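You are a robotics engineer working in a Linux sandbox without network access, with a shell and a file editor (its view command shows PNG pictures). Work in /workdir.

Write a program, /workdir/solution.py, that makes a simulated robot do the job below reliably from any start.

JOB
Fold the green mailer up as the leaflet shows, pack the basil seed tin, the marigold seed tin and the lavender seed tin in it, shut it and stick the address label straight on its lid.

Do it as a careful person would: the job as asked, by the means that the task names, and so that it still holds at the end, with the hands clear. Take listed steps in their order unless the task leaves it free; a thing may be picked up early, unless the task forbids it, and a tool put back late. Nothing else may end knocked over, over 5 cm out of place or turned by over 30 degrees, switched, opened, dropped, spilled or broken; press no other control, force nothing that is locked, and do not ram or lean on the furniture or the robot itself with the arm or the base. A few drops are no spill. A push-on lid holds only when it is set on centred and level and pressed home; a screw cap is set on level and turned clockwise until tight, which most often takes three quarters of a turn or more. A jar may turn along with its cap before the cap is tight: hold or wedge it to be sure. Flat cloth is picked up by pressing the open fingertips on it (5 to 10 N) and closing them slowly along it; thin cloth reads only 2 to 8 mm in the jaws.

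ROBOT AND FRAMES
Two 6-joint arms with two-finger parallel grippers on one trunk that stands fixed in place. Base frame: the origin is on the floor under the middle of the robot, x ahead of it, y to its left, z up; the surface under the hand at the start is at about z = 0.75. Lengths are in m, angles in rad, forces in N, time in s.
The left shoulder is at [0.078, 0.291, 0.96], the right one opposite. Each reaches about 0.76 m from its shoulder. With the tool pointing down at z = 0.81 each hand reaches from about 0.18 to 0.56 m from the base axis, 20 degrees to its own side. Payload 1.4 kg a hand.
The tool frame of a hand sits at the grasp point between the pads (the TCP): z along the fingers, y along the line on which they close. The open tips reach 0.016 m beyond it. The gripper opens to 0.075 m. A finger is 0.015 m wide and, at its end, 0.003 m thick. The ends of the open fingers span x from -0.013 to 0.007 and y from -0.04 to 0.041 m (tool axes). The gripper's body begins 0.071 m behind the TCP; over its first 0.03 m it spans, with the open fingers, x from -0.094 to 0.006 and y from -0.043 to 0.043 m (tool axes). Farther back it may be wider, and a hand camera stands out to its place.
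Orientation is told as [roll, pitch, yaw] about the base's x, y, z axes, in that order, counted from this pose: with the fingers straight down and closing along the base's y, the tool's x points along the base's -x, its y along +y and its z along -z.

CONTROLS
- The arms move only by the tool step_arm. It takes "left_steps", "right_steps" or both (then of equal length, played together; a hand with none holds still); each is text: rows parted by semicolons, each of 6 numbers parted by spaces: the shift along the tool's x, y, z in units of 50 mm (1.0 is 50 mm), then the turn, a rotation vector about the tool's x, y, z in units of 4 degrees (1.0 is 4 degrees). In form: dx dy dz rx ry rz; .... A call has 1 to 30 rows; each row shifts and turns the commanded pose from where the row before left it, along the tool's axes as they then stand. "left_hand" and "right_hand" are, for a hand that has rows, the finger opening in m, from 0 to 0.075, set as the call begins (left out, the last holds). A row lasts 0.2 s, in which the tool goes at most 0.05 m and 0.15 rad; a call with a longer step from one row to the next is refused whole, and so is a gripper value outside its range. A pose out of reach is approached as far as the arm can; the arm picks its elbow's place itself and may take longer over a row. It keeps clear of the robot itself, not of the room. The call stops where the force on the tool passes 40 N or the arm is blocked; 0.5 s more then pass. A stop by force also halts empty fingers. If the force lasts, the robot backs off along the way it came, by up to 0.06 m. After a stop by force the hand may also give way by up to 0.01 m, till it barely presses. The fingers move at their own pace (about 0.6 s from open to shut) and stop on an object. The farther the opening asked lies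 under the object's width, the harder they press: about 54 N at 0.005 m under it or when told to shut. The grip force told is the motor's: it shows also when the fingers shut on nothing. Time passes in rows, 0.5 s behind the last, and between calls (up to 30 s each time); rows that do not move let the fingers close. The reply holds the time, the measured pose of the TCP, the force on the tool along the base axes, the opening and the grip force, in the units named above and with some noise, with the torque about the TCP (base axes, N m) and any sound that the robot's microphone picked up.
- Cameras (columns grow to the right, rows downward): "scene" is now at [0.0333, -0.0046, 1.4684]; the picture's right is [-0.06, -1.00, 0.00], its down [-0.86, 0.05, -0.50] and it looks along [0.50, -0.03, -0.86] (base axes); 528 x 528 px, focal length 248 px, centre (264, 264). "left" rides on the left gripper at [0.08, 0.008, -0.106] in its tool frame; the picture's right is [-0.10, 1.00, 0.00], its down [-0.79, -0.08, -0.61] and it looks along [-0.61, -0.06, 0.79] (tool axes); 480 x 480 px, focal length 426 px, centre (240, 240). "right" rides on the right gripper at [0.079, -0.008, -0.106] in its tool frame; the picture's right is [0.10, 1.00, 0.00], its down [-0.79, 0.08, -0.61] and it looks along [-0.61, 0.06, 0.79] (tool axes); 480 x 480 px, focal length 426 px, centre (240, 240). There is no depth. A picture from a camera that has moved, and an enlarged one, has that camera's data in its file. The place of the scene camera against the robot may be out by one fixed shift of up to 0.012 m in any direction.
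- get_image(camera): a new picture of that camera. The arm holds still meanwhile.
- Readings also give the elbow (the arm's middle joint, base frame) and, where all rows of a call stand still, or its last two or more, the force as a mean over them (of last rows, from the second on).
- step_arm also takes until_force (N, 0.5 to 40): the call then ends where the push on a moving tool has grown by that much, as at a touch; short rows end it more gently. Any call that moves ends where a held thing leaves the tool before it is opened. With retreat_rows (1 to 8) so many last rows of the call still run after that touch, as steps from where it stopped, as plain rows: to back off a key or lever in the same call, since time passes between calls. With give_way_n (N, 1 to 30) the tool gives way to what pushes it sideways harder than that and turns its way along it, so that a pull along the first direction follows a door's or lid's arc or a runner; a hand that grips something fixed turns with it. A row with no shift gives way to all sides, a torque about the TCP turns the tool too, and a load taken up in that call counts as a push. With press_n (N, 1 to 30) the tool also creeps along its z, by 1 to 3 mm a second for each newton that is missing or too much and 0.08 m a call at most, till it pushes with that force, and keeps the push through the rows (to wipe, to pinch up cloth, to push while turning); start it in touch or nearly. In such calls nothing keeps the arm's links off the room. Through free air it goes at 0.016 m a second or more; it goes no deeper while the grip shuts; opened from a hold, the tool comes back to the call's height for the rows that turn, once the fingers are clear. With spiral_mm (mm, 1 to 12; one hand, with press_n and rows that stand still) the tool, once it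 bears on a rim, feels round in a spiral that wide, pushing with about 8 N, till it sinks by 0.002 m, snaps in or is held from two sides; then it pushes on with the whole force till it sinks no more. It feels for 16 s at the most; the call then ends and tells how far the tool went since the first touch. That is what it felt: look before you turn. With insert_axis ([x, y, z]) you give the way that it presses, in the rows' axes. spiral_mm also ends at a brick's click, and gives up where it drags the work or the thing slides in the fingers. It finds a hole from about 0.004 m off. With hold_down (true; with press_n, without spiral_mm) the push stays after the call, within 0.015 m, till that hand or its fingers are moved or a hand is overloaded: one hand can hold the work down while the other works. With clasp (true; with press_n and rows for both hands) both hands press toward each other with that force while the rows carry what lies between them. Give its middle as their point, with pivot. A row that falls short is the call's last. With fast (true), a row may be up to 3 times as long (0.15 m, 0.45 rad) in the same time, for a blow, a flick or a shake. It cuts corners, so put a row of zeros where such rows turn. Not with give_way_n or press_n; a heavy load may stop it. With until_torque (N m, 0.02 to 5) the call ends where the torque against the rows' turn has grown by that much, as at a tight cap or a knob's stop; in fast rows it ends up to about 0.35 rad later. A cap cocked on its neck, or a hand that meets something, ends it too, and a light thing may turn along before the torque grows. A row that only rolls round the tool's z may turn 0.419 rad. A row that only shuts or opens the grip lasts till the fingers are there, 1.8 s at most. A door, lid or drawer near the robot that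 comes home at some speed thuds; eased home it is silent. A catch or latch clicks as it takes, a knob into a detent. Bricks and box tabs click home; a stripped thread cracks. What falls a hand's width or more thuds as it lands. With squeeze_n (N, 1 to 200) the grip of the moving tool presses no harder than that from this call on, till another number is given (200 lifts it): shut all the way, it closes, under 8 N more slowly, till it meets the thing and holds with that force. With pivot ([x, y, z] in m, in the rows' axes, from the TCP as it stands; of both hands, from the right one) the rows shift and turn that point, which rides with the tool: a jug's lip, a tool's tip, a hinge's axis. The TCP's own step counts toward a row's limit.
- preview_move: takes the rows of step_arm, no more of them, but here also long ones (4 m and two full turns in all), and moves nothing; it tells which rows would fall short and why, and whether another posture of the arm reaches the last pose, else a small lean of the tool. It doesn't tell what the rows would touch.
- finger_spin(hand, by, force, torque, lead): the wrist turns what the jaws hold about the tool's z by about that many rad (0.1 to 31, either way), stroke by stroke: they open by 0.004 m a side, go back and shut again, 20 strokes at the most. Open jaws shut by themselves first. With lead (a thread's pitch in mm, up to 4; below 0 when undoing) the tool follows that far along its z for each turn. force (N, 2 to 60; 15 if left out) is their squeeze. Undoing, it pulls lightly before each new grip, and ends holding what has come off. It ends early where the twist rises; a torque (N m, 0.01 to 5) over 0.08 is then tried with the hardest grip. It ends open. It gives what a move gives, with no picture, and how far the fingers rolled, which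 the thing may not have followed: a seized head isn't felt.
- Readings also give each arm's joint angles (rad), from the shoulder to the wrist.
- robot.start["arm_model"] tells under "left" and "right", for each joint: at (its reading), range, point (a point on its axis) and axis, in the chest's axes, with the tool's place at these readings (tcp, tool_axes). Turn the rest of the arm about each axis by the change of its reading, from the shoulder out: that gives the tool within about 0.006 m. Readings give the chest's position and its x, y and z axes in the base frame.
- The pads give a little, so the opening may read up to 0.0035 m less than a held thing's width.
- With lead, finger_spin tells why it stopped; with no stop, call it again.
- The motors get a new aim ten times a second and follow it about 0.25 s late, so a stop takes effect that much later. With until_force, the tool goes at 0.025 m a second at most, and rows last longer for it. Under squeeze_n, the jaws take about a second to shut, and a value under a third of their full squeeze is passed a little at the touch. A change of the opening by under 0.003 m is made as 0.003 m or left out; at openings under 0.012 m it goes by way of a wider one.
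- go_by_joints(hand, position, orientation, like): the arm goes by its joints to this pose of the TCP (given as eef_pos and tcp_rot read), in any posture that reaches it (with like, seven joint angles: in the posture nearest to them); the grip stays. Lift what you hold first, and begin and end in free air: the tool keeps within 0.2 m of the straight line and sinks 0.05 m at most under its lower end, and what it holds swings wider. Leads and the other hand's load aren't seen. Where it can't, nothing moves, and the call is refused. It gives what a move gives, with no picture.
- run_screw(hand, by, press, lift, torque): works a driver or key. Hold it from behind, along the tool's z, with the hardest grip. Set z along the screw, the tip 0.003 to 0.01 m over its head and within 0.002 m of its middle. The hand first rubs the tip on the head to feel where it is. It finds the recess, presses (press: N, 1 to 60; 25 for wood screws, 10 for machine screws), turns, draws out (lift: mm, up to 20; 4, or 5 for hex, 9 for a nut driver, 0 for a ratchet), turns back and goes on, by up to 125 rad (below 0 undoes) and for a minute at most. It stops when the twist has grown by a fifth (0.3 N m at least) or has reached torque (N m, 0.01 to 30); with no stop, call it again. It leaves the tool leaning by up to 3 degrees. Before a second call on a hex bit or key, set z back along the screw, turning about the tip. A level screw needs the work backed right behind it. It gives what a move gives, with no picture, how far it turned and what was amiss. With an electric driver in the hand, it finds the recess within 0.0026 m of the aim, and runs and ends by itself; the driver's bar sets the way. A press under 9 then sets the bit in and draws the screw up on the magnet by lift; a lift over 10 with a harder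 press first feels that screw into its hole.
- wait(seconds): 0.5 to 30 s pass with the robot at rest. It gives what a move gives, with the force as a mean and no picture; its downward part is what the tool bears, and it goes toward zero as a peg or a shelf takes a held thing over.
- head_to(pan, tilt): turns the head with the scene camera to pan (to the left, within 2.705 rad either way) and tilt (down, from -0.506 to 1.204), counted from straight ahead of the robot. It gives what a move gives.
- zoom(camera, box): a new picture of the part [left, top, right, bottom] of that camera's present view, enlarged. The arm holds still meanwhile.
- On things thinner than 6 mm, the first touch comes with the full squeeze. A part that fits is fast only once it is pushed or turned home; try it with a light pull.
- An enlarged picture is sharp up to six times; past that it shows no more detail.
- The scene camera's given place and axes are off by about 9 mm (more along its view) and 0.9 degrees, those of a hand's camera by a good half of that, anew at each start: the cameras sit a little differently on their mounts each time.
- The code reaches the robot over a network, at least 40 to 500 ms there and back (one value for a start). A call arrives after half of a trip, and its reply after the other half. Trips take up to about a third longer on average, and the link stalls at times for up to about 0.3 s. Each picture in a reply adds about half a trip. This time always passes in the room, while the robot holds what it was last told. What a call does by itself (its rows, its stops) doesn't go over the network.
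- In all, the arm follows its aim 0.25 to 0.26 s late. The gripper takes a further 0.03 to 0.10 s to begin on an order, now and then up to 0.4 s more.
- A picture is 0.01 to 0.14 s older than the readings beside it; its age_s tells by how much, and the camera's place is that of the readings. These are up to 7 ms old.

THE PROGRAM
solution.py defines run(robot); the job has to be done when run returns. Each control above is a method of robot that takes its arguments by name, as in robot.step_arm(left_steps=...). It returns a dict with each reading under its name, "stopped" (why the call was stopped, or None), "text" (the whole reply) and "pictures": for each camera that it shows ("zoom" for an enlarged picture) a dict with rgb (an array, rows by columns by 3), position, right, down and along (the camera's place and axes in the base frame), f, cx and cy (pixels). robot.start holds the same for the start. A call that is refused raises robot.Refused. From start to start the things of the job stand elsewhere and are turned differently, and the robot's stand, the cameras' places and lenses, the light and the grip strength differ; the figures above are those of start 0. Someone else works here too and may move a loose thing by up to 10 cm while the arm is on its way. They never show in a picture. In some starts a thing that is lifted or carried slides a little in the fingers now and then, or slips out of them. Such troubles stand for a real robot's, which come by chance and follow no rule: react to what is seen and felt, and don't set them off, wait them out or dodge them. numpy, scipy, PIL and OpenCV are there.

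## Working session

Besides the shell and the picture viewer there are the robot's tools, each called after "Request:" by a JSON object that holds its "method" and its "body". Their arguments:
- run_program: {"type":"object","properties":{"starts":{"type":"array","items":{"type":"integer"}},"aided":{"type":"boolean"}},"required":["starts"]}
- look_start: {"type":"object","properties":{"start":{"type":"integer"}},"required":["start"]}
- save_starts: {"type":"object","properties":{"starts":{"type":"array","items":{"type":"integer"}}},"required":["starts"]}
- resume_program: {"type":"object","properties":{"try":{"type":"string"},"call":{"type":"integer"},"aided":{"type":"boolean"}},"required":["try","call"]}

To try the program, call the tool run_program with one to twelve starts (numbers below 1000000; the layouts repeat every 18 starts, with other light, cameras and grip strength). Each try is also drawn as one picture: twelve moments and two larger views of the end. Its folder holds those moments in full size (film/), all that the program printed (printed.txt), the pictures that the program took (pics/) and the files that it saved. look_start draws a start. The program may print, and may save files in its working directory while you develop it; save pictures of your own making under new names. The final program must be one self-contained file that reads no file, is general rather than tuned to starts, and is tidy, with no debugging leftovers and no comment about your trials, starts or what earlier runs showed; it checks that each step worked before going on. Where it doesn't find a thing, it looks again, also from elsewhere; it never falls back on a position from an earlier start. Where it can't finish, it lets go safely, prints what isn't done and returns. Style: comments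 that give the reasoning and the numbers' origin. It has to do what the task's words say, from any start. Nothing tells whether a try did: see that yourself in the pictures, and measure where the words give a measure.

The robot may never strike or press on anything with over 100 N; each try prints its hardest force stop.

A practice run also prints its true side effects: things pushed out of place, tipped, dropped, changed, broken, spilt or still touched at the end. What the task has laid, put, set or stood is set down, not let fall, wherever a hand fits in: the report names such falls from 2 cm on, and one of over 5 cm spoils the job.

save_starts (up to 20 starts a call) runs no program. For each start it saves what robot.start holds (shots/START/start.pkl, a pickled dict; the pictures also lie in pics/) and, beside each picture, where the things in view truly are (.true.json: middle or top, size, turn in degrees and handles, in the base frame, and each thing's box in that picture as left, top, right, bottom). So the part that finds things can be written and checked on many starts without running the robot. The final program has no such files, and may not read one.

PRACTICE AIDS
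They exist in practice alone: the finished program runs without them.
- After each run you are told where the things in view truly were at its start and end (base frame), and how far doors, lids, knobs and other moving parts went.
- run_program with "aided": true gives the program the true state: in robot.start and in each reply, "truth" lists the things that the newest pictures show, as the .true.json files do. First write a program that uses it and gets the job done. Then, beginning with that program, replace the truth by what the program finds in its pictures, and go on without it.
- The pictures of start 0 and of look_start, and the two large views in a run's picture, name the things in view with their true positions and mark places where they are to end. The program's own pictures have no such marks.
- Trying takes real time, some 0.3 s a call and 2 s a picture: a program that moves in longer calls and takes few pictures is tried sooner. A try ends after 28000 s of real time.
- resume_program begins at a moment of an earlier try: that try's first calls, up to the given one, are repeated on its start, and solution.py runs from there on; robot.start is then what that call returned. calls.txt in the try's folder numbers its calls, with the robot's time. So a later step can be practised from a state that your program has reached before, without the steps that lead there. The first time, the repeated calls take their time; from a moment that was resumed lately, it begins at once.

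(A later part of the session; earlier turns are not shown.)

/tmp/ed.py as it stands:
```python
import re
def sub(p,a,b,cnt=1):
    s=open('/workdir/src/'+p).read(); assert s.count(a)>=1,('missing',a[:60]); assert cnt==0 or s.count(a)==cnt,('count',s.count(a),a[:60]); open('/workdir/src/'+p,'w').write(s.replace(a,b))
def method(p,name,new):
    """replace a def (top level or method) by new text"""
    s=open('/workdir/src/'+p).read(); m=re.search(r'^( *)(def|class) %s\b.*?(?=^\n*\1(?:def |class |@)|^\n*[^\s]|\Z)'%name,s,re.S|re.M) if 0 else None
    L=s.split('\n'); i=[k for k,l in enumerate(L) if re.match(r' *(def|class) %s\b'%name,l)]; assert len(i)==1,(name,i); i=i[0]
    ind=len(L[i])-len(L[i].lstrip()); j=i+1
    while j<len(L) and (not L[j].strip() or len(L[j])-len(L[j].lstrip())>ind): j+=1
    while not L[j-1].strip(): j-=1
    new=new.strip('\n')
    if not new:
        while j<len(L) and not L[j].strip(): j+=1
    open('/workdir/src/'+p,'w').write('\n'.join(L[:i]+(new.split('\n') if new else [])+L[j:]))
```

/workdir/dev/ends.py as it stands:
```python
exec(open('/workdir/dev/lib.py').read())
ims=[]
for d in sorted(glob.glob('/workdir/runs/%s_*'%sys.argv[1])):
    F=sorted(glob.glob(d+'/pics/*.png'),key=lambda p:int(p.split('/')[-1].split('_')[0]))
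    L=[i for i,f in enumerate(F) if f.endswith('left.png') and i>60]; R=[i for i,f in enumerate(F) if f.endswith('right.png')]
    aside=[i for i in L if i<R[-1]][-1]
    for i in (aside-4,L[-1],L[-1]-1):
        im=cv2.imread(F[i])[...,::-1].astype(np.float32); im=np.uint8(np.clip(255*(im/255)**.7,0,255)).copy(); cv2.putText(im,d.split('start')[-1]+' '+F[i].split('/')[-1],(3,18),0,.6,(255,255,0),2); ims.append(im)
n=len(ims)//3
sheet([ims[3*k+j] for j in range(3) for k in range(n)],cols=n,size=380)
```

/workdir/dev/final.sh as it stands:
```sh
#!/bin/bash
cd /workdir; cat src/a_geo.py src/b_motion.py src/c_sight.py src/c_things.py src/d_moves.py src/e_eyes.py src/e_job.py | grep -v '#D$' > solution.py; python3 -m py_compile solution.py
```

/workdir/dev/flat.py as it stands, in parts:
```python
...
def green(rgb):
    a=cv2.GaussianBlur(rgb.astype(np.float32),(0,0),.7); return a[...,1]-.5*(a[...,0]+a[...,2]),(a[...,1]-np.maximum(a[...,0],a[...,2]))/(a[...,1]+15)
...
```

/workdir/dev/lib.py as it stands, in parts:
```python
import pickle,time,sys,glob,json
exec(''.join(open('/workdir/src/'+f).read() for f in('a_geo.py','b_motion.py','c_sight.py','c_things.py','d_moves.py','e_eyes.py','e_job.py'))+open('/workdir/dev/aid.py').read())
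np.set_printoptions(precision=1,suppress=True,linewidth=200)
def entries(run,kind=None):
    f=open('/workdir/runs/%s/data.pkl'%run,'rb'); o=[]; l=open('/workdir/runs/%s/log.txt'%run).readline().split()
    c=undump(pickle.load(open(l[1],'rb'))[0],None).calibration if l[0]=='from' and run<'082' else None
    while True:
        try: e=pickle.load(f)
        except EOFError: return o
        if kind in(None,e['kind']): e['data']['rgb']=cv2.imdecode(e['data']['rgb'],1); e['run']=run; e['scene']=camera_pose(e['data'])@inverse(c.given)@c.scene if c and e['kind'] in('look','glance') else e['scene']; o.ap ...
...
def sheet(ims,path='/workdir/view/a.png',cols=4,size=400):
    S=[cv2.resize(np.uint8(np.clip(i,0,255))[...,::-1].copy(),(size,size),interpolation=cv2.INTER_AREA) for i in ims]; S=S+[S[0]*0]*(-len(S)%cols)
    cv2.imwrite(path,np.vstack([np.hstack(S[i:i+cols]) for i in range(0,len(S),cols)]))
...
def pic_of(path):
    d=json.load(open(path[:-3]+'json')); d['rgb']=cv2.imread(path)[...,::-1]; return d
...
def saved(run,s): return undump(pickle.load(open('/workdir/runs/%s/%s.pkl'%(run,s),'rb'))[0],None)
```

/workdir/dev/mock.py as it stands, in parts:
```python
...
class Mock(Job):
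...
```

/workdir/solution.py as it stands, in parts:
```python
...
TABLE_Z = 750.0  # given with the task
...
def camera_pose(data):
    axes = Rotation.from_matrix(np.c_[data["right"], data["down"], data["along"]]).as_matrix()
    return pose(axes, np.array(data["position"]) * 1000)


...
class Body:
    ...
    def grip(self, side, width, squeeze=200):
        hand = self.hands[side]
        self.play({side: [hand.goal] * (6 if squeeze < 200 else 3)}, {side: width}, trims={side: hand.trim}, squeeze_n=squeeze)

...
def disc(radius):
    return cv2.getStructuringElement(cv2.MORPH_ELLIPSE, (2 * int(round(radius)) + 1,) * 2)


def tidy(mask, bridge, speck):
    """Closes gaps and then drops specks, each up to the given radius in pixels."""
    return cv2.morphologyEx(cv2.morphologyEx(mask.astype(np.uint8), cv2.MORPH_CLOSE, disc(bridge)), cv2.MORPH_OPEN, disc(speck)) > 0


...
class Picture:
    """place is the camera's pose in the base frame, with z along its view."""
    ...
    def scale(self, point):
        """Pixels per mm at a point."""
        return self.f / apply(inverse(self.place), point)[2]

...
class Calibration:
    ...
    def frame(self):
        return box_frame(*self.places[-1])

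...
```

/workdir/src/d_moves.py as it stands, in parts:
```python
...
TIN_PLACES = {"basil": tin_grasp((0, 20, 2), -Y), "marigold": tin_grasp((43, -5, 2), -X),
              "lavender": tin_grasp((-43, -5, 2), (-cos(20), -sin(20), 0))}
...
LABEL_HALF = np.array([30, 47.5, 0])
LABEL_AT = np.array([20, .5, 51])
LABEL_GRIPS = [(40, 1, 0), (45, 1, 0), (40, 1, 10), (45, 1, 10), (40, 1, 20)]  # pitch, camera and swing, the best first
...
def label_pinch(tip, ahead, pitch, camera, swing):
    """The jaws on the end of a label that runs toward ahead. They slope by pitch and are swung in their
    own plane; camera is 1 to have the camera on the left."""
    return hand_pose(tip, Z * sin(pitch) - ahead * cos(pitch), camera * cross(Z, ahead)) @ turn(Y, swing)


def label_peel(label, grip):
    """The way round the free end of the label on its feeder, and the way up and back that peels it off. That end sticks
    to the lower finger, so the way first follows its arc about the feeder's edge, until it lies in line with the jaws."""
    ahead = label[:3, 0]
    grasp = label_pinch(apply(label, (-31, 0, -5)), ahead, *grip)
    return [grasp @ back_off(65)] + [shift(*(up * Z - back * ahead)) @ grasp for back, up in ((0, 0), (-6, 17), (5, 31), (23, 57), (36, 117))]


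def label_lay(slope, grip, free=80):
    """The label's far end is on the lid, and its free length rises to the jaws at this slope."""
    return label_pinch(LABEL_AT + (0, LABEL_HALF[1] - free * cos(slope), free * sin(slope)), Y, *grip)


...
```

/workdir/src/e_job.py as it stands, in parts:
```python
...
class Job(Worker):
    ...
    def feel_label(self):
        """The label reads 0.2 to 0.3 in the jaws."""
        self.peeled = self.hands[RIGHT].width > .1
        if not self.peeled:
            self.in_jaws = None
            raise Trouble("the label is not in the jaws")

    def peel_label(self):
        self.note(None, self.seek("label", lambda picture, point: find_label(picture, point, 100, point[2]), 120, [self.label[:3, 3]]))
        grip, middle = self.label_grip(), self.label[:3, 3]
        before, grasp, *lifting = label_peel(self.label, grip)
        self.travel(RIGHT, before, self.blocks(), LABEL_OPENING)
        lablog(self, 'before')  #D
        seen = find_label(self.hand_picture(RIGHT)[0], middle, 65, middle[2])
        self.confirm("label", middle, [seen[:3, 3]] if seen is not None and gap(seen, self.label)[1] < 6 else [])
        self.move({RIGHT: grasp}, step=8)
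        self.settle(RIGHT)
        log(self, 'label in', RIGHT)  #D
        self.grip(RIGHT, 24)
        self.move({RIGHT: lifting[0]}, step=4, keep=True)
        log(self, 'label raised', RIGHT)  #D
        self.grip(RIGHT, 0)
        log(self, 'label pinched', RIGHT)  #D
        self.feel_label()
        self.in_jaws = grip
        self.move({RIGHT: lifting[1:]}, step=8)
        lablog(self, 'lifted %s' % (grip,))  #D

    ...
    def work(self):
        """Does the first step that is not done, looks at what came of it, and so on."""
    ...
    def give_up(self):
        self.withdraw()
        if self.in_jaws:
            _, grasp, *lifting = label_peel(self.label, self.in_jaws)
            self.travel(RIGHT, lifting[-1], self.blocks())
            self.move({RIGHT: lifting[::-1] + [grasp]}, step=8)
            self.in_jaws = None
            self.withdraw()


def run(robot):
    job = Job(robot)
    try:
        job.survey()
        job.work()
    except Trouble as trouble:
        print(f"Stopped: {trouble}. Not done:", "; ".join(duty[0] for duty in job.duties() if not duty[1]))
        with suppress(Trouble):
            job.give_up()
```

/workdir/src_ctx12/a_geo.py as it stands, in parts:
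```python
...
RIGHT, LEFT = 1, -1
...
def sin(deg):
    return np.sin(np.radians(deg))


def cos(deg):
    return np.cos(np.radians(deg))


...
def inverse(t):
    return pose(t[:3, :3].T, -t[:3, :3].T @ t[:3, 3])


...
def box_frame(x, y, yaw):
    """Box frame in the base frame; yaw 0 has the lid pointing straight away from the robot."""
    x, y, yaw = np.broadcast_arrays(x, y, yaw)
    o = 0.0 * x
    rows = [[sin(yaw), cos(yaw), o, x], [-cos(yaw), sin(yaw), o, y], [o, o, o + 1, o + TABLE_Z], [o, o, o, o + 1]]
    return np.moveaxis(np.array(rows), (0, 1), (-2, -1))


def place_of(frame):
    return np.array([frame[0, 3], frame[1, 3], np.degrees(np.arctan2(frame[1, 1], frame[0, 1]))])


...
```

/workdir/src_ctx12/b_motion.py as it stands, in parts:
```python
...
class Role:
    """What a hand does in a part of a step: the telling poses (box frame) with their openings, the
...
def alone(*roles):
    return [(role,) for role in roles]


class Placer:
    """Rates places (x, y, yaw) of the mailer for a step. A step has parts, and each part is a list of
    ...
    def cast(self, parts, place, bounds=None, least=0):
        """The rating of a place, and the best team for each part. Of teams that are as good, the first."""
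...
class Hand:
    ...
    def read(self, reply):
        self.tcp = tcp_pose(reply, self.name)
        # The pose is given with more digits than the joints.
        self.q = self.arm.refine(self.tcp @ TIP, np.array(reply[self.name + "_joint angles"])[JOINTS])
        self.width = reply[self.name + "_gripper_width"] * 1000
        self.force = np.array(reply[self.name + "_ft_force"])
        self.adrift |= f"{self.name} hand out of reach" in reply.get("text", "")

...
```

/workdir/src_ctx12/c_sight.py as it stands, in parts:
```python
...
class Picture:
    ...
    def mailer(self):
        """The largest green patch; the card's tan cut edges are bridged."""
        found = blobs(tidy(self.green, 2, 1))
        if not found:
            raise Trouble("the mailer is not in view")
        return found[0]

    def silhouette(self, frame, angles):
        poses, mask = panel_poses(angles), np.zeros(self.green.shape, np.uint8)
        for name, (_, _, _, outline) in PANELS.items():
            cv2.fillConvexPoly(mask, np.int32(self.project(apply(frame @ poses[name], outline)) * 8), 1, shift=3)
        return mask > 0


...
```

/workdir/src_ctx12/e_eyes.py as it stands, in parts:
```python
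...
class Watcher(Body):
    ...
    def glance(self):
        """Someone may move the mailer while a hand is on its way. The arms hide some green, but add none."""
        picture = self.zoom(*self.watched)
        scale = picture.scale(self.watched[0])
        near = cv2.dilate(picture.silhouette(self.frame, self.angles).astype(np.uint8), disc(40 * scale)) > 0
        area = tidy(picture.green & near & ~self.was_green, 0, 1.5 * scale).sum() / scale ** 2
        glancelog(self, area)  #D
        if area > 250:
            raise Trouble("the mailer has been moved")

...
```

```bash
cd /workdir; pkill -f mock.py; cat > /tmp/e3.py <<'E'
exec(open('/workdir/dev/ed.py').read())
sub('d_moves.py','''def label_lay(slope, grip, free=80):
    """The label's far end is on the lid, and its free length rises to the jaws at this slope."""
    return label_pinch(LABEL_AT + (0, LABEL_HALF[1] - free * cos(slope), free * sin(slope)), Y, *grip)''','''def label_lay(slope, grip, free=79):
    """The label's far end is on the lid, where it creeps back by 1.5, and its free length rises to the jaws at this slope."""
    return label_pinch(LABEL_AT + (0, LABEL_HALF[1] + 1.5 - free * cos(slope), free * sin(slope)), Y, *grip)''',1)
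sub('e_job.py','''            _, grasp, *lifting = label_peel(self.label, self.in_jaws)
''','''            lifting = label_peel(self.label, self.in_jaws)[2:]
''',1)
sub('e_job.py','lifting[::-1] + [grasp]','lifting[::-1]',1)
E
python3 /tmp/e3.py; dev/final.sh; python3 dev/lint.py; cat > /tmp/m2.py <<'E'
import sys; sys.argv=sys.argv[:1]
exec(open('/workdir/dev/mock.py').read().split("if __name__")[0])
a=dict(saved('089_start197','s31').angles); a.update(lid=90,tuck=90)
for k in range(18):
    j=Mock(k); j.angles=dict(a); j.packed=set(TIN_PLACES); j.frame=box_frame(max(j.edge+95,390),-10,24); j.doing='stick on the label'
    pl=Placer(j.arms,[j.things[n] for n in j.things if n!='feeder'],j.edge,j.angles)
    R=[pl.cast([alone(Role(RIGHT,[(inverse(j.frame)@t,48) for t in label_peel(j.label,g)]))],place_of(j.frame))[0] for g in LABEL_GRIPS]
    try: j.peel_label(); j.feel_label(); w=min(j.worst); Mock.withdraw=Job.withdraw; j.give_up()
    except Trouble as e: w=e
    print(k,j.label[:2,3],np.round(R,2),w,flush=True)
E
cd /tmp; OMP_NUM_THREADS=1 python3 /tmp/m2.py
```

```text
unused globals set()
unused methods set()
unused attrs set()
2528 lines, longest 156
0 [ 475. -370.] [0.6  0.74 0.98 1.   1.  ] (np.float64(41.643376174094826), 'r-self')
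1 [ 474. -370.] [0.67 0.84 1.   1.   1.  ] (np.float64(43.27517413511127), 'r-robot')
2 [ 474. -370.] [0.64 0.81 1.   1.   1.  ] (np.float64(43.499013273404174), 'r-robot')
3 [ 524. -420.] [1 1 1 1 1] (np.float64(37.22309490859176), 'r-self')
4 [ 424. -520.] [1 1 1 1 1] (np.float64(41.643376174094826), 'r-self')
5 [ 474. -520.] [1 1 1 1 1] (np.float64(56.01182721502633), 'r-self')
6 [ 524. -320.] [0.73 0.93 1.   1.   1.  ] (np.float64(58.05986040965149), 'r-self')
7 [ 524. -370.] [0.78 0.94 1.   1.   1.  ] (np.float64(37.22309490859176), 'r-self')
8 [ 574. -320.] [0.91 1.   1.   1.   1.  ] (np.float64(41.643376174094826), 'r-self')
9 [ 373. -427.] [0.   0.24 0.26 0.75 1.  ] (np.float64(29.16402774786343), 'r-robot')
10 [ 474. -320.] [0.44 0.6  0.73 0.89 1.  ] (np.float64(44.431366981971706), 'r-robot')
11 [ 424. -320.] [0.11 0.25 0.36 0.48 0.69] (np.float64(16.187533040746104), 'r-robot')
12 [ 524. -470.] [1 1 1 1 1] (np.float64(41.643376174094826), 'r-self')
13 [ 424. -520.] [1 1 1 1 1] (np.float64(56.01182721502633), 'r-self')
14 [ 424. -470.] [1 1 1 1 1] (np.float64(36.32693123848067), 'r-robot')
15 [ 424. -470.] [1 1 1 1 1] (np.float64(36.328195893562835), 'r-robot')
16 [ 513. -475.] [1 1 1 1 1] (np.float64(41.643376174094826), 'r-self')
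17 [ 574. -470.] [1 1 1 1 1] (np.float64(56.01182721502633), 'r-self')
```

```bash
cd /workdir; cp solution.py dev/final_v2.txt; grep -c "#D" solution.py; grep -n "open(" solution.py
```

```text
0
2288:    def reopen(self):
```

Request:
{"method": "run_program", "body": {"starts": [1009,1011,1013,1016]}}

```text
start 1009: the program ran to its end; ended at 2319 s after 1143 calls; force stops 0; side effects: none; picture: runs/102_start1009/film.png
truly, at the start (base frame, m): green mailer middle [0.396, -0.031, 0.751], turned -62.0 degrees; basil seed tin middle [0.401, 0.333, 0.782], turned -85.0 degrees; green mailer inside top [0.399, -0.03, 0.752], turned -62.0 degrees; marigold seed tin middle [0.408, 0.257, 0.782], turned -85.0 degrees; lavender seed tin middle [0.476, 0.34, 0.782], turned -85.0 degrees; address label middle [0.475, -0.37, 0.825], turned -90.0 degrees; seed tin tray middle [0.442, 0.298, 0.765], turned -85.0 degrees; tomato seed tin middle [0.483, 0.264, 0.782], turned -85.0 degrees; green mailer left inner wall middle [0.317, 0.114, 0.751], turned to 0.0 degrees (shut 90.0, open 0.0); green mailer left wall top middle [0.33, 0.09, 0.751], turned to 0.0 degrees (shut 90.0, open 0.0); green mailer left back ear middle [0.413, 0.099, 0.751], turned to 0.0 degrees (shut 90.0, open 0.0); green mailer left outer wall middle [0.343, 0.066, 0.751], turned to -0.0 degrees (shut 90.0, open 0.0); green mailer left lid wing middle [0.489, 0.128, 0.751], turned to 0.0 degrees (shut 90.0, open 0.0); green mailer left front ear middle [0.277, 0.026, 0.751], turned to -0.0 degrees (shut 90.0, open 0.0); label feeder middle [0.51, -0.37, 0.787], turned -90.0 degrees; green mailer back wall middle [0.465, 0.006, 0.751], turned to -0.0 degrees (shut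 90.0, open 0.0)
truly, at the end (base frame, m): green mailer middle [0.431, 0.017, 0.751], turned -69.0 degrees; address label middle [0.441, -0.004, 0.8], turned -69.0 degrees; seed tin tray middle [0.442, 0.298, 0.765], turned -85.0 degrees; label feeder middle [0.51, -0.37, 0.787], turned -90.0 degrees; tomato seed tin middle [0.483, 0.264, 0.782], turned -85.0 degrees; grey mouse scroll wheel middle [0.417, -0.775, 0.777], turned to 0.0 degrees (shut 0.0, open 360.0); calculator zero key middle [0.566, -0.594, 0.766], slid to -0.0 (shut 0.0, open 0.002); grey mouse middle [0.4, -0.8, 0.769], turned 145.0 degrees; calculator point key middle [0.566, -0.618, 0.766], slid to -0.0 (shut 0.0, open 0.002); green mailer left wall top middle [0.4, 0.095, 0.801], turned to 89.2 degrees (shut 90.0, open 0.0)
truly, parts that move: green mailer left inner wall turns from 90 (shut) to 0 (open) degrees: 0 at the start, -0.1 to 148.9 on the way, 90.1 at the end; green mailer left wall top turns from 90 (shut) to 0 (open) degrees: 0 at the start, -1.2 to 90.4 on the way, 89.2 at the end; green mailer left back ear turns from 90 (shut) to 0 (open) degrees: 0 at the start, -11.6 to 145.5 on the way, 89.5 at the end; green mailer left outer wall turns from 90 (shut) to 0 (open) degrees: -0 at the start, -0.1 to 90.6 on the way, 89.5 at the end; green mailer left lid wing turns from 90 (shut) to 0 (open) degrees: 0 at the start, 0 to 155.2 on the way, 92.6 at the end; green mailer left front ear turns from 90 (shut) to 0 (open) degrees: -0 at the start, -17.6 to 157 on the way, 89.5 at the end; green mailer back wall turns from 90 (shut) to 0 (open) degrees: -0 at the start, -0 to 146.9 on the way, 91.2 at the end; green mailer lid turns from 90 (shut) to 0 (open) degrees: -0 at the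 start, -75.9 to 91.2 on the way, 91.1 at the end
While trying to pack the marigold tin: the marigold tin is not seen where it was

start 1011: the program ran to its end; ended at 2702 s after 1153 calls; force stops 1, the hardest at 40 N; side effects: none; picture: runs/102_start1011/film.png
truly, at the start (base frame, m): green mailer middle [0.461, -0.066, 0.751], turned -93.0 degrees; basil seed tin middle [0.474, 0.274, 0.782], turned -87.0 degrees; green mailer inside top [0.465, -0.066, 0.752], turned -93.0 degrees; marigold seed tin middle [0.478, 0.198, 0.782], turned -87.0 degrees; lavender seed tin middle [0.55, 0.278, 0.782], turned -87.0 degrees; address label middle [0.524, -0.42, 0.825], turned -90.0 degrees; green mailer right front ear middle [0.379, -0.168, 0.751], turned to -0.0 degrees (shut 90.0, open 0.0); green mailer front wall middle [0.383, -0.062, 0.751], turned to 0.0 degrees (shut 90.0, open 0.0); green mailer right outer wall middle [0.455, -0.177, 0.751], turned to -0.0 degrees (shut 90.0, open 0.0); green mailer right wall top middle [0.454, -0.204, 0.751], turned to 0.0 degrees (shut 90.0, open 0.0); green mailer right inner wall middle [0.453, -0.231, 0.751], turned to 0.0 degrees (shut 90.0, open 0.0); green mailer left front ear middle [0.39, 0.044, 0.751], turned to -0.0 degrees (shut 90.0, open 0.0); green mailer right back ear middle [0.532, -0.176, 0.751], turned to 0.0 degrees (shut 90.0, open 0.0); green mailer back wall middle [0.539, -0.07, 0.751], turned to -0.0 degrees (shut 90.0, open 0.0); green mailer left outer wall middle [0.467, 0.045, 0.751], turned to -0.0 degrees (shut 90.0, open 0.0); green mailer left wall top middle [0.468, 0.072, 0.751], turned to 0.0 degrees (shut 90.0, open 0.0)
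truly, at the end (base frame, m): address label middle [0.45, -0.023, 0.8], turned -66.0 degrees; label feeder middle [0.56, -0.42, 0.787], turned -90.0 degrees; seed tin tray middle [0.514, 0.238, 0.765], turned -87.0 degrees
truly, parts that move: green mailer right front ear turns from 90 (shut) to 0 (open) degrees: -0 at the start, -23.9 to 152.7 on the way, 89.5 at the end; green mailer front wall turns from 90 (shut) to 0 (open) degrees: 0 at the start, 0 to 147.5 on the way, 89.2 at the end; green mailer right outer wall turns from 90 (shut) to 0 (open) degrees: -0 at the start, -0.1 to 90.6 on the way, 89.5 at the end; green mailer right wall top turns from 90 (shut) to 0 (open) degrees: 0 at the start, -1.3 to 95.9 on the way, 95.3 at the end; green mailer right inner wall turns from 90 (shut) to 0 (open) degrees: 0 at the start, -0.3 to 150.4 on the way, 84.6 at the end; green mailer left front ear turns from 90 (shut) to 0 (open) degrees: -0 at the start, -23.9 to 150.6 on the way, 89.5 at the end; green mailer right back ear turns from 90 (shut) to 0 (open) degrees: 0 at the start, -17.5 to 154.6 on the way, 89.5 at the end; green mailer back wall turns from 90 (shut) to 0 (open) degrees: -0 at the start, -0 to 145.3 on the way, 91.3 at the end

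start 1013: the program ran to its end; ended at 2623 s after 1191 calls; force stops 1, the hardest at 40 N; side effects: none; picture: runs/102_start1013/film.png
truly, at the start (base frame, m): green mailer middle [0.411, -0.179, 0.751], turned -120.0 degrees; basil seed tin middle [0.409, 0.191, 0.782], turned -87.0 degrees; green mailer inside top [0.414, -0.181, 0.752], turned -120.0 degrees; marigold seed tin middle [0.414, 0.116, 0.782], turned -87.0 degrees; lavender seed tin middle [0.485, 0.196, 0.782], turned -87.0 degrees; address label middle [0.474, -0.52, 0.825], turned -90.0 degrees; green mailer right front ear middle [0.291, -0.233, 0.751], turned to -0.0 degrees (shut 90.0, open 0.0); green mailer right outer wall middle [0.356, -0.275, 0.751], turned to -0.0 degrees (shut 90.0, open 0.0); green mailer right wall top middle [0.342, -0.299, 0.751], turned to 0.0 degrees (shut 90.0, open 0.0); green mailer front wall middle [0.343, -0.14, 0.751], turned to 0.0 degrees (shut 90.0, open 0.0); green mailer right inner wall middle [0.329, -0.322, 0.751], turned to 0.0 degrees (shut 90.0, open 0.0); seed tin tray middle [0.45, 0.156, 0.765], turned -87.0 degrees; tomato seed tin middle [0.49, 0.12, 0.782], turned -87.0 degrees; green mailer right back ear middle [0.425, -0.31, 0.751], turned to 0.0 degrees (shut 90.0, open 0.0); green mailer back wall middle [0.479, -0.218, 0.751], turned to -0.0 degrees (shut 90.0, open 0.0); green mailer left front ear middle [0.396, -0.048, 0.751], turned to -0.0 degrees (shut 90.0, open 0.0)
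truly, at the end (base frame, m): green mailer middle [0.419, -0.04, 0.751], turned -67.0 degrees; address label middle [0.429, -0.061, 0.8], turned -67.0 degrees; label feeder middle [0.51, -0.52, 0.787], turned -90.0 degrees; seed tin tray middle [0.45, 0.156, 0.765], turned -87.0 degrees
truly, parts that move: green mailer right front ear turns from 90 (shut) to 0 (open) degrees: -0 at the start, -20.6 to 149.9 on the way, 89.5 at the end; green mailer right outer wall turns from 90 (shut) to 0 (open) degrees: -0 at the start, -0.1 to 90.6 on the way, 89.5 at the end; green mailer right wall top turns from 90 (shut) to 0 (open) degrees: 0 at the start, -1.2 to 95.9 on the way, 94.8 at the end; green mailer front wall turns from 90 (shut) to 0 (open) degrees: 0 at the start, 0 to 146.3 on the way, 89.2 at the end; green mailer right inner wall turns from 90 (shut) to 0 (open) degrees: 0 at the start, -0.1 to 148.3 on the way, 84.5 at the end; green mailer right back ear turns from 90 (shut) to 0 (open) degrees: 0 at the start, -15.7 to 149.1 on the way, 89.5 at the end; green mailer back wall turns from 90 (shut) to 0 (open) degrees: -0 at the start, -0 to 145.1 on the way, 91.3 at the end; green mailer left front ear turns from 90 (shut) to 0 (open) degrees: -0 at the start, -20.6 to 157 on the way, 89.5 at the end

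start 1016: the program ran to its end; ended at 2415 s after 1204 calls; force stops 0; side effects: none; picture: runs/102_start1016/film.png
truly, at the start (base frame, m): green mailer middle [0.47, -0.003, 0.751], turned -73.0 degrees; basil seed tin middle [0.507, 0.368, 0.782], turned -82.0 degrees; green mailer inside top [0.474, -0.002, 0.752], turned -73.0 degrees; marigold seed tin middle [0.517, 0.293, 0.782], turned -82.0 degrees; lavender seed tin middle [0.582, 0.378, 0.782], turned -82.0 degrees; green mailer front wall middle [0.396, -0.026, 0.751], turned to 0.0 degrees (shut 90.0, open 0.0); green mailer right front ear middle [0.429, -0.128, 0.751], turned to -0.0 degrees (shut 90.0, open 0.0); green mailer left front ear middle [0.365, 0.076, 0.751], turned to -0.0 degrees (shut 90.0, open 0.0); green mailer right outer wall middle [0.504, -0.109, 0.751], turned to -0.0 degrees (shut 90.0, open 0.0); green mailer left outer wall middle [0.437, 0.103, 0.751], turned to -0.0 degrees (shut 90.0, open 0.0); green mailer right wall top middle [0.512, -0.135, 0.751], turned to 0.0 degrees (shut 90.0, open 0.0); green mailer left wall top middle [0.429, 0.129, 0.751], turned to 0.0 degrees (shut 90.0, open 0.0); green mailer right inner wall middle [0.52, -0.161, 0.751], turned to 0.0 degrees (shut 90.0, open 0.0); green mailer left inner wall middle [0.421, 0.155, 0.751], turned to 0.0 degrees (shut 90.0, open 0.0); green mailer back wall middle [0.545, 0.02, 0.751], turned to -0.0 degrees (shut 90.0, open 0.0); green mailer right back ear middle [0.576, -0.082, 0.751], turned to 0.0 degrees (shut 90.0, open 0.0)
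truly, at the end (base frame, m): green mailer middle [0.439, 0.041, 0.751], turned -66.0 degrees; address label middle [0.453, 0.025, 0.8], turned -65.0 degrees; seed tin tray middle [0.549, 0.336, 0.765], turned -82.0 degrees; green mailer left wall top middle [0.404, 0.117, 0.801], turned to 95.5 degrees (shut 90.0, open 0.0); green mailer left outer wall middle [0.404, 0.119, 0.776], turned to 89.5 degrees (shut 90.0, open 0.0); grey mouse scroll wheel middle [0.517, -0.726, 0.777], turned to 0.0 degrees (shut 0.0, open 360.0)
truly, parts that move: green mailer front wall turns from 90 (shut) to 0 (open) degrees: 0 at the start, 0 to 141.6 on the way, 89.2 at the end; green mailer right front ear turns from 90 (shut) to 0 (open) degrees: -0 at the start, -8.2 to 149.5 on the way, 89.5 at the end; green mailer left front ear turns from 90 (shut) to 0 (open) degrees: -0 at the start, -8.2 to 154 on the way, 89.5 at the end; green mailer right outer wall turns from 90 (shut) to 0 (open) degrees: -0 at the start, -0.1 to 90.8 on the way, 89.5 at the end; green mailer left outer wall turns from 90 (shut) to 0 (open) degrees: -0 at the start, -0.1 to 90.6 on the way, 89.5 at the end; green mailer right wall top turns from 90 (shut) to 0 (open) degrees: 0 at the start, -1.2 to 95.9 on the way, 95.3 at the end; green mailer left wall top turns from 90 (shut) to 0 (open) degrees: 0 at the start, -0.9 to 96.2 on the way, 95.5 at the end; green mailer right inner wall turns from 90 (shut) to 0 (open) degrees: 0 at the start, -0.3 to 146.6 on the way, 84.6 at the end
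While trying to fold in the right front ear: the mailer has been moved
```

```bash
cd /workdir; cmp solution.py dev/final_v2.txt && echo same; ls runs | tail -6; for r in runs/102_*; do echo $r; cat $r/printed.txt; done; python3 dev/ends.py 102
```

```text
same
101_start1007
102_start1009
102_start1011
102_start1013
102_start1016
re_092_start1007
runs/102_start1009
While trying to pack the marigold tin: the marigold tin is not seen where it was
runs/102_start1011
runs/102_start1013
runs/102_start1016
While trying to fold in the right front ear: the mailer has been moved
```

View /workdir/view/a.png

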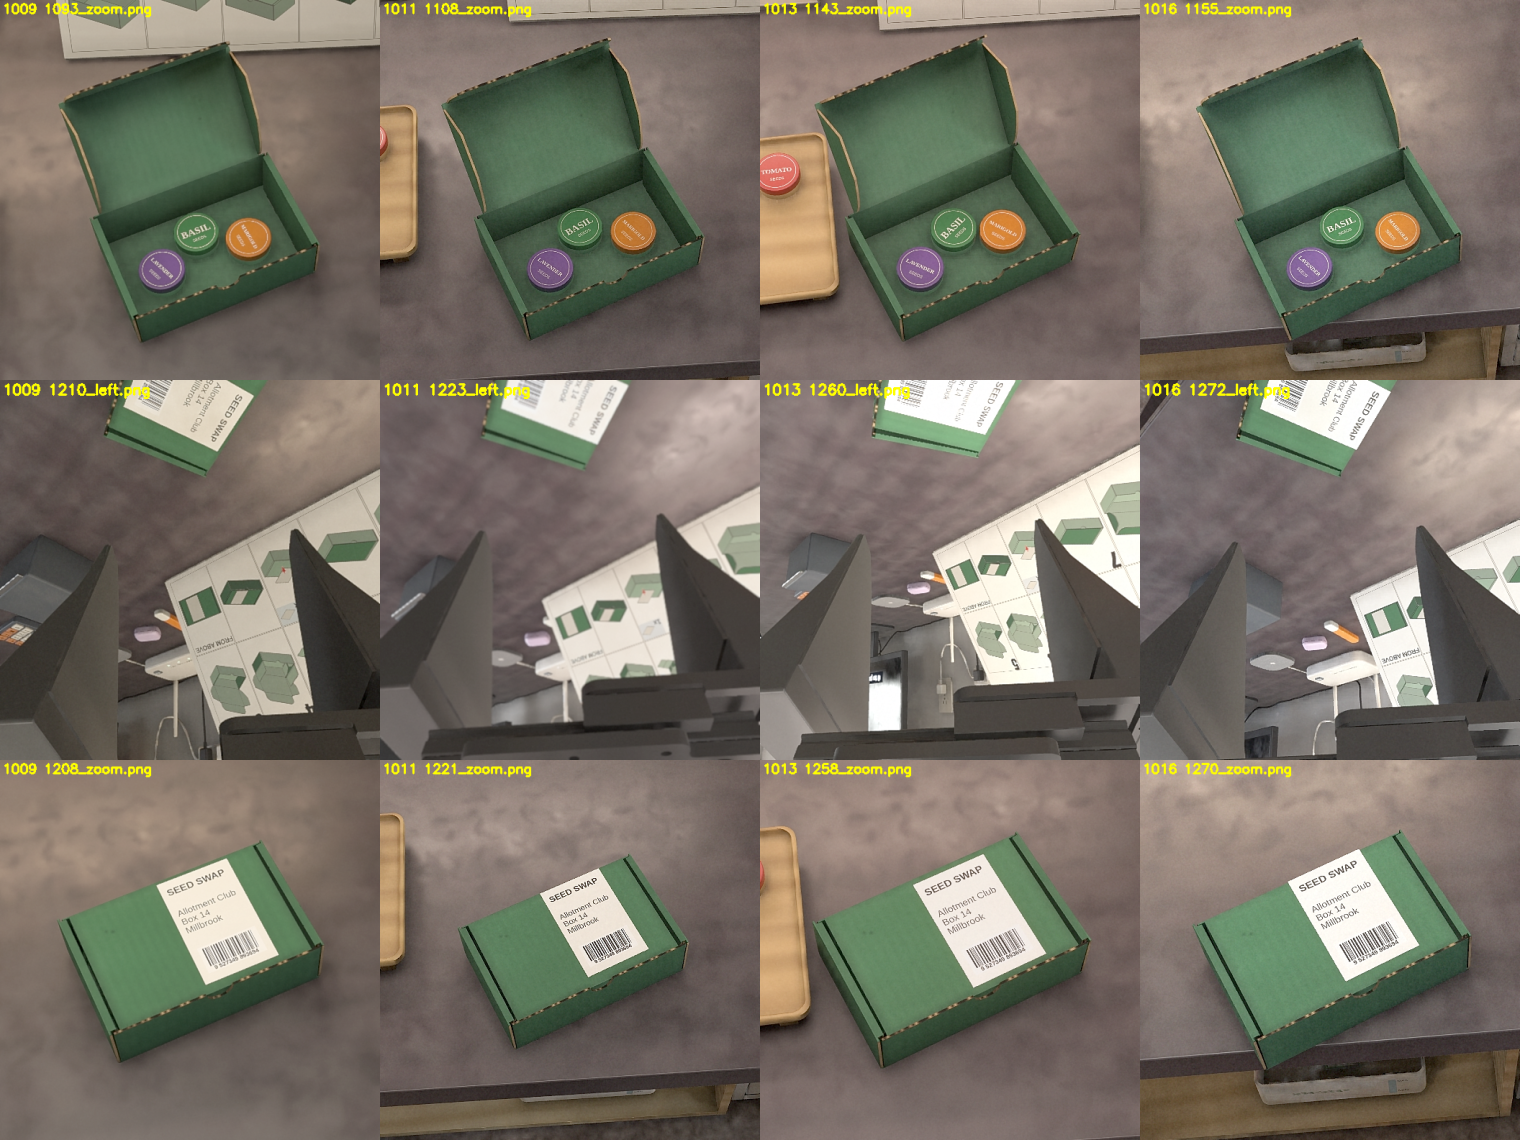

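```bash
cd /workdir; cat > /tmp/e4.py <<'E'
exec(open('/workdir/dev/ed.py').read())
sub('d_moves.py','''    """The label's far end is on the lid, where it creeps back by 1.5, and its free length rises to the jaws at this slope."""
    return label_pinch(LABEL_AT + (0, LABEL_HALF[1] + 1.5 - free''','''    """The label's far end is on the lid, and its free length (the jaws hold 16) rises to them at this slope."""
    return label_pinch(LABEL_AT + (0, LABEL_HALF[1] - free''',1)
sub('e_job.py','''        self.grip(RIGHT, 24)
''','''        self.grip(RIGHT, 24)  # the level label spans 14 between the sloping jaws
''',1)
sub('e_job.py','''        job.work()
    except''','''        job.work()
        if abs(job.on_lid[:3, 0] @ job.frame[:3, 0]) > sin(5):
            print("Not done: the label is askew, and its glue allows no second try.")
    except''',1)
E
python3 /tmp/e4.py; dev/final.sh; python3 dev/lint.py; diff dev/final_v2.txt solution.py; sed -n '/def find_tin(/,/def pack_tin/p' solution.py
cat > /tmp/l3.py <<'E'
exec(open('/workdir/dev/lib.py').read())
# the new end check on saved states that have the label on the lid
for r in ('089_start197','089_start207','089_start212','088_start185'):
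    n=max(int(p.split('/s')[-1][:-4]) for p in glob.glob('/workdir/runs/%s/s[0-9]*.pkl'%r)); j=saved(r,'s%d'%n)
    print(r,j.doing,None if j.on_lid is None else (np.degrees(np.arcsin(abs(j.on_lid[:3,0]@j.frame[:3,0]))).round(1),abs(j.on_lid[:3,0]@j.frame[:3,0])>sin(5)))
E
python3 /tmp/l3.py; ls runs/102_start1009/pics | grep png | sort -n | tail -50 | head -36 | tr '\n' ' '; echo; ls runs/102_start1016/pics | grep png | sort -n | sed -n '48,80p' | tr '\n' ' '
```

```text
unused globals set()
unused methods set()
unused attrs set()
2530 lines, longest 156
1560,1561c1560,1561
<     """The label's far end is on the lid, where it creeps back by 1.5, and its free length rises to the jaws at this slope."""
<     return label_pinch(LABEL_AT + (0, LABEL_HALF[1] + 1.5 - free * cos(slope), free * sin(slope)), Y, *grip)
---
>     """The label's far end is on the lid, and its free length (the jaws hold 16) rises to them at this slope."""
>     return label_pinch(LABEL_AT + (0, LABEL_HALF[1] - free * cos(slope), free * sin(slope)), Y, *grip)
2401c2401
<         self.grip(RIGHT, 24)
---
>         self.grip(RIGHT, 24)  # the level label spans 14 between the sloping jaws
2523a2524,2525
>         if abs(job.on_lid[:3, 0] @ job.frame[:3, 0]) > sin(5):
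>             print("Not done: the label is askew, and its glue allows no second try.")
    def find_tin(self, name):
        """A tin that is not on the tray may have been moved, or have slipped out on its way."""
        def find(picture, point):
            foot = find_tins(picture, self.tray[:3, 3], 90, TRAY_FLOOR).get(name)
            on_tray = foot is not None and np.abs(apply(inverse(self.tray), foot)[:2]).max() < TRAY_SIDE / 2
            return foot if on_tray else find_tins(picture, point, 170, 0).get(name)

        return self.seek(name + " tin", find, 190, np.linspace(self.tray[:3, 3], self.frame[:3, 3], 3))

    def holds_tin(self):
        return 2 * TIN_RADIUS - 6 < self.hands[LEFT].width < 2 * TIN_RADIUS + 2

    def put_tin(self, place):
        self.move({LEFT: shift(0, 0, 22) @ place})
        self.settle(LEFT)
        self.move({LEFT: shift(0, 0, -2) @ place}, step=5, keep=True)
        self.grip(LEFT, 50)
        self.move({LEFT: shift(0, 0, 70) @ place}, keep=True)

    def pack_tin(self, name):
089_start197 press the label flat on the lid (np.float64(0.8), np.False_)
089_start207 press the label flat on the lid (np.float64(0.2), np.False_)
089_start212 press the label flat on the lid (np.float64(0.8), np.False_)
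088_start185 press the label flat on the lid (np.float64(0.6), np.False_)
868_zoom.png 869_zoom.png 871_zoom.png 884_zoom.png 885_zoom.png 887_zoom.png 924_zoom.png 925_zoom.png 927_zoom.png 969_zoom.png 970_zoom.png 972_zoom.png 1001_zoom.png 1002_zoom.png 1003_zoom.png 1005_left.png 1014_zoom.png 1023_zoom.png 1024_zoom.png 1025_zoom.png 1027_left.png 1032_zoom.png 1033_zoom.png 1034_zoom.png 1036_left.png 1043_zoom.png 1053_zoom.png 1054_zoom.png 1055_zoom.png 1057_left.png 1066_zoom.png 1076_zoom.png 1077_zoom.png 1079_zoom.png 1092_zoom.png 1093_zoom.png 
144_zoom.png 145_zoom.png 146_zoom.png 150_zoom.png 173_zoom.png 174_zoom.png 177_zoom.png 264_zoom.png 265_zoom.png 268_zoom.png 289_zoom.png 290_zoom.png 292_zoom.png 367_zoom.png 368_zoom.png 371_zoom.png 376_zoom.png 377_zoom.png 379_zoom.png 394_zoom.png 395_zoom.png 397_zoom.png 425_zoom.png 426_zoom.png 429_zoom.png 457_zoom.png 458_zoom.png 460_zoom.png 476_zoom.png 477_zoom.png 479_zoom.png 505_zoom.png 506_zoom.png 
```

```bash
cd /workdir; cp solution.py dev/final_v3.txt; cat > dev/pick.py <<'E'
exec(open('/workdir/dev/lib.py').read())
ims=[]
for a in sys.argv[1:]:
    r,ns=a.split(':')
    for n in ns.split(','):
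        f=glob.glob('/workdir/runs/%s/pics/%03d_*.png'%(r,int(n)))[0]
        im=cv2.imread(f)[...,::-1].astype(np.float32); im=np.uint8(np.clip(255*(im/255)**.8,0,255)).copy(); cv2.putText(im,r.split('start')[1]+' '+f.split('/')[-1],(3,18),0,.6,(255,255,0),2); ims.append(im)
sheet(ims,cols=4,size=330)
E
python3 dev/pick.py 102_start1009:1025,1027,1034,1036 102_start1016:367,368,371,376
```

```text
(no output)
```

View /workdir/view/a.png

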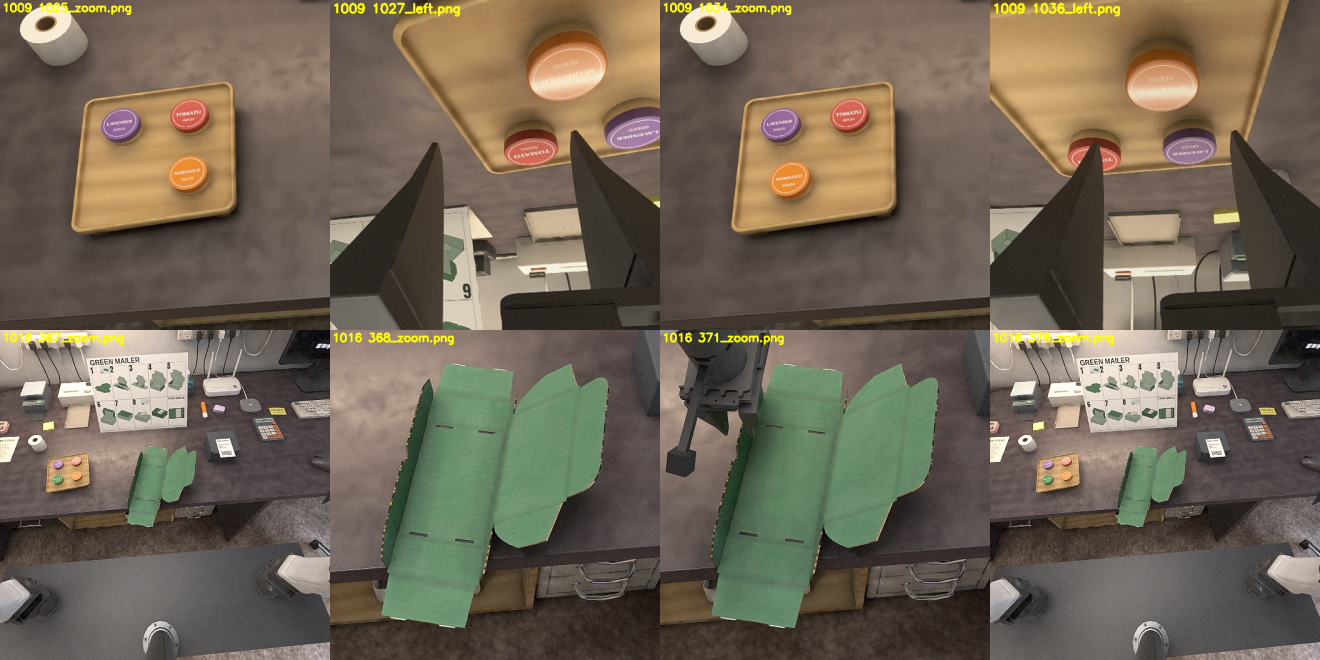

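```bash
cd /workdir; sed -n '/^class Picture/,/^class \|^def /p' solution.py | head -75; cat runs/08[4-9]*/log.txt runs/090*/log.txt | grep "^glance" | awk '{print $2}' | sort -n | uniq -c | tail -12 | tr '\n' ';'; cat > /tmp/l4.py <<'E'
exec(open('/workdir/dev/lib.py').read())
d='/workdir/runs/102_start1016/pics/'
A,B=[pic_of(d+'%d_zoom.png'%n) for n in (368,371)]
A,B=Picture(A,camera_pose(A)),Picture(B,camera_pose(B))
mid=A.cast(np.array([264,264]),TABLE_Z); s=A.scale(mid)
was=cv2.dilate(A.green.astype(np.uint8),disc(6*s))>0
new=tidy(B.green&~was,0,1.5*s); print(new.sum()/s**2,s)
im=np.clip(255*(B.rgb/255)**.7,0,255); im2=im.copy(); im2[new>0]=(255,0,255)
print(B.rgb[new>0].mean(0),B.rgb[B.green].mean(0))
sheet([im[:264,:264],im2[:264,:264]],cols=2,size=528)
E
python3 /tmp/l4.py
```

```text
class Picture:
    """place is the camera's pose in the base frame, with z along its view."""

    def __init__(self, data, place):
        self.place, self.f, self.centre = place, data["f"], np.array([data["cx"], data["cy"]]) - .5
        self.rgb = cv2.GaussianBlur(np.asarray(data["rgb"], np.float32), (0, 0), .7)
        red, self.level, blue = np.moveaxis(self.rgb, -1, 0)
        self.excess = self.level - (red + blue) / 2
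        # The card reads about 0.35 on this scale in light and in shade, table and robot 0 or less.
        self.green = (self.level - np.maximum(red, blue)) / (self.level + 15) > .1

    def project(self, points, place=None):
        seen = apply(inverse(self.place if place is None else place), points)
        return self.centre + self.f * seen[..., :2] / np.maximum(seen[..., 2:], 1)

    def cast(self, pixels, z):
        """The points at height z that are seen at these pixels."""
        pixels = np.asarray(pixels, float)
        rays = np.concatenate([(pixels - self.centre) / self.f, np.ones_like(pixels[..., :1])], -1) @ self.place[:3, :3].T
        return self.place[:3, 3] + rays * (z - self.place[2, 3]) / rays[..., 2:]

    def scale(self, point):
        """Pixels per mm at a point."""
        return self.f / apply(inverse(self.place), point)[2]

    def shows(self, pixels):
        return ((pixels > 3) & (pixels < len(self.rgb) - 4)).all(-1)

    def top_view(self, xs, ys, z):
        """Colours on a level grid; rows go with xs and columns with ys."""
        pixels = self.project(np.stack(np.broadcast_arrays(xs[:, None], ys, z), -1)).astype(np.float32)
        return cv2.remap(self.rgb, pixels, None, cv2.INTER_LINEAR)

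    def taken_over(self, mask, f, centre):
        """A mask of another picture from the same place, in this one's pixels."""
        warp = np.c_[self.f / f * np.eye(2), self.centre - self.f / f * centre]
        return cv2.warpAffine(mask.astype(np.float32), warp, self.green.shape[::-1]) > .1

    def mailer(self):
        """The largest green patch; the card's tan cut edges are bridged."""
        found = blobs(tidy(self.green, 2, 1))
        if not found:
            raise Trouble("the mailer is not in view")
        return found[0]

    def silhouette(self, frame, angles):
        poses, mask = panel_poses(angles), np.zeros(self.green.shape, np.uint8)
        for name, (_, _, _, outline) in PANELS.items():
            cv2.fillConvexPoly(mask, np.int32(self.project(apply(frame @ poses[name], outline)) * 8), 1, shift=3)
        return mask > 0


def blank_map():
    742 0;      1 11;      1 12;      1 17;      1 36;      1 95;      1 102;      1 107;      1 169;      1 5499;270.41149031523565 1.2755978171756557
[16.3 21.8 15.3] [ 74.1 105.9  75.3]
```

View /workdir/view/a.png

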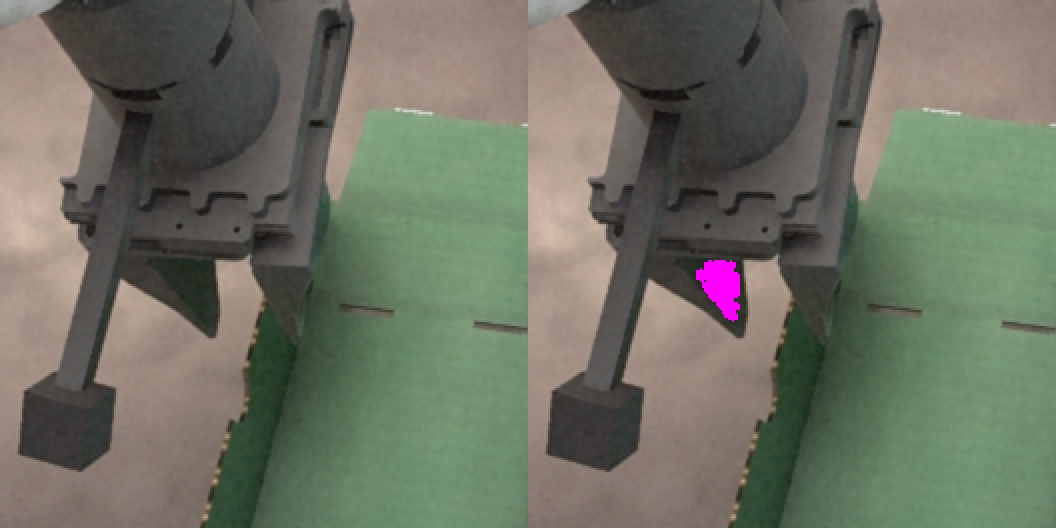

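```bash
cd /workdir; cat > /tmp/e5.py <<'E'
exec(open('/workdir/dev/ed.py').read())
sub('e_eyes.py','''The arms hide some green, but add none."""''','''The arms hide some green; what they add is
        its sheen on a finger, a fifth as strong."""''',1)
sub('e_eyes.py','''        area = tidy(picture.green & near & ~self.was_green, 0, 1.5 * scale).sum() / scale ** 2''','''        card = picture.green & (picture.excess > .35 * np.median(picture.excess[picture.mailer()]))
        area = tidy(card & near & ~self.was_green, 0, 1.5 * scale).sum() / scale ** 2''',1)
E
python3 /tmp/e5.py; cat > /tmp/l5.py <<'E'
exec(open('/workdir/dev/lib.py').read())
import os
def areas(A,B,mid,frame=None,angles=None):
    s=A.scale(mid); was=cv2.dilate(A.green.astype(np.uint8),disc(6*s))>0
    near=True if frame is None else cv2.dilate(B.silhouette(frame,angles).astype(np.uint8),disc(40*s))>0
    card=B.green&(B.excess>.35*np.median(B.excess[B.mailer()]))
    return [round(tidy(m&near&~was,0,1.5*s).sum()/s**2) for m in(B.green,card)],round(card.sum()/B.green.sum(),2),B.mailer().sum()
d='/workdir/runs/102_start1016/pics/'
A,B=[Picture(p,camera_pose(p)) for p in [pic_of(d+'%d_zoom.png'%n) for n in (368,371)]]
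print(areas(A,B,A.cast(np.array([264,264]),TABLE_Z)))
kept=[];least=1e9
for r in sorted(os.listdir('/workdir/runs')):
    if '084'<=r<'091' and os.path.exists('/workdir/runs/%s/data.pkl'%r):
        A=None
        for e in entries(r):
            if e['kind']=='look': A=Picture(e['data'],e['scene'])
            if e['kind']=='glance' and A is not None:
                B=Picture(e['data'],e['scene'])
                if e['area']>0: print(r,e['doing'],round(e['area']),areas(A,B,e['frame'][:3,3],e['frame'],e['angles']))
                m=B.mailer(); least=min(least,m.sum()); kept.append((B.excess[m]>.35*np.median(B.excess[m])).mean())
print(len(kept),np.percentile(kept,[0,5,50])*100,least)
E
OMP_NUM_THREADS=1 timeout 280 python3 /tmp/l5.py
```

```text
([270, 0], np.float64(0.99), np.int64(95945))
084_start121 shut the lid 5499 ([5426, 5220], np.float64(0.96), np.int64(31060))
085_start143 fold in the right front ear 169 ([173, 0], np.float64(0.98), np.int64(75091))
087_start173 pack the lavender tin 12 ([0, 0], np.float64(1.0), np.int64(72972))
088_start197 fold in the right front ear 102 ([104, 0], np.float64(0.99), np.int64(78065))
089_start197 fold in the right front ear 95 ([97, 0], np.float64(0.99), np.int64(76338))
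089_start212 fold up the front wall 36 ([34, 0], np.float64(0.99), np.int64(97402))
481 [78.2 94.9 98.7] 13866
```

```bash
cd /workdir; dev/final.sh; python3 dev/lint.py; cp solution.py dev/final_v3.txt; sed -n '/def glance/,/def confirm/p' solution.py
```

```text
unused globals set()
unused methods set()
unused attrs set()
2532 lines, longest 156
    def glance(self):
        """Someone may move the mailer while a hand is on its way. The arms hide some green; what they add is
        its sheen on a finger, a fifth as strong."""
        picture = self.zoom(*self.watched)
        scale = picture.scale(self.watched[0])
        near = cv2.dilate(picture.silhouette(self.frame, self.angles).astype(np.uint8), disc(40 * scale)) > 0
        card = picture.green & (picture.excess > .35 * np.median(picture.excess[picture.mailer()]))
        area = tidy(card & near & ~self.was_green, 0, 1.5 * scale).sum() / scale ** 2
        if area > 250:
            raise Trouble("the mailer has been moved")

    def confirm(self, what, point, seen):
```

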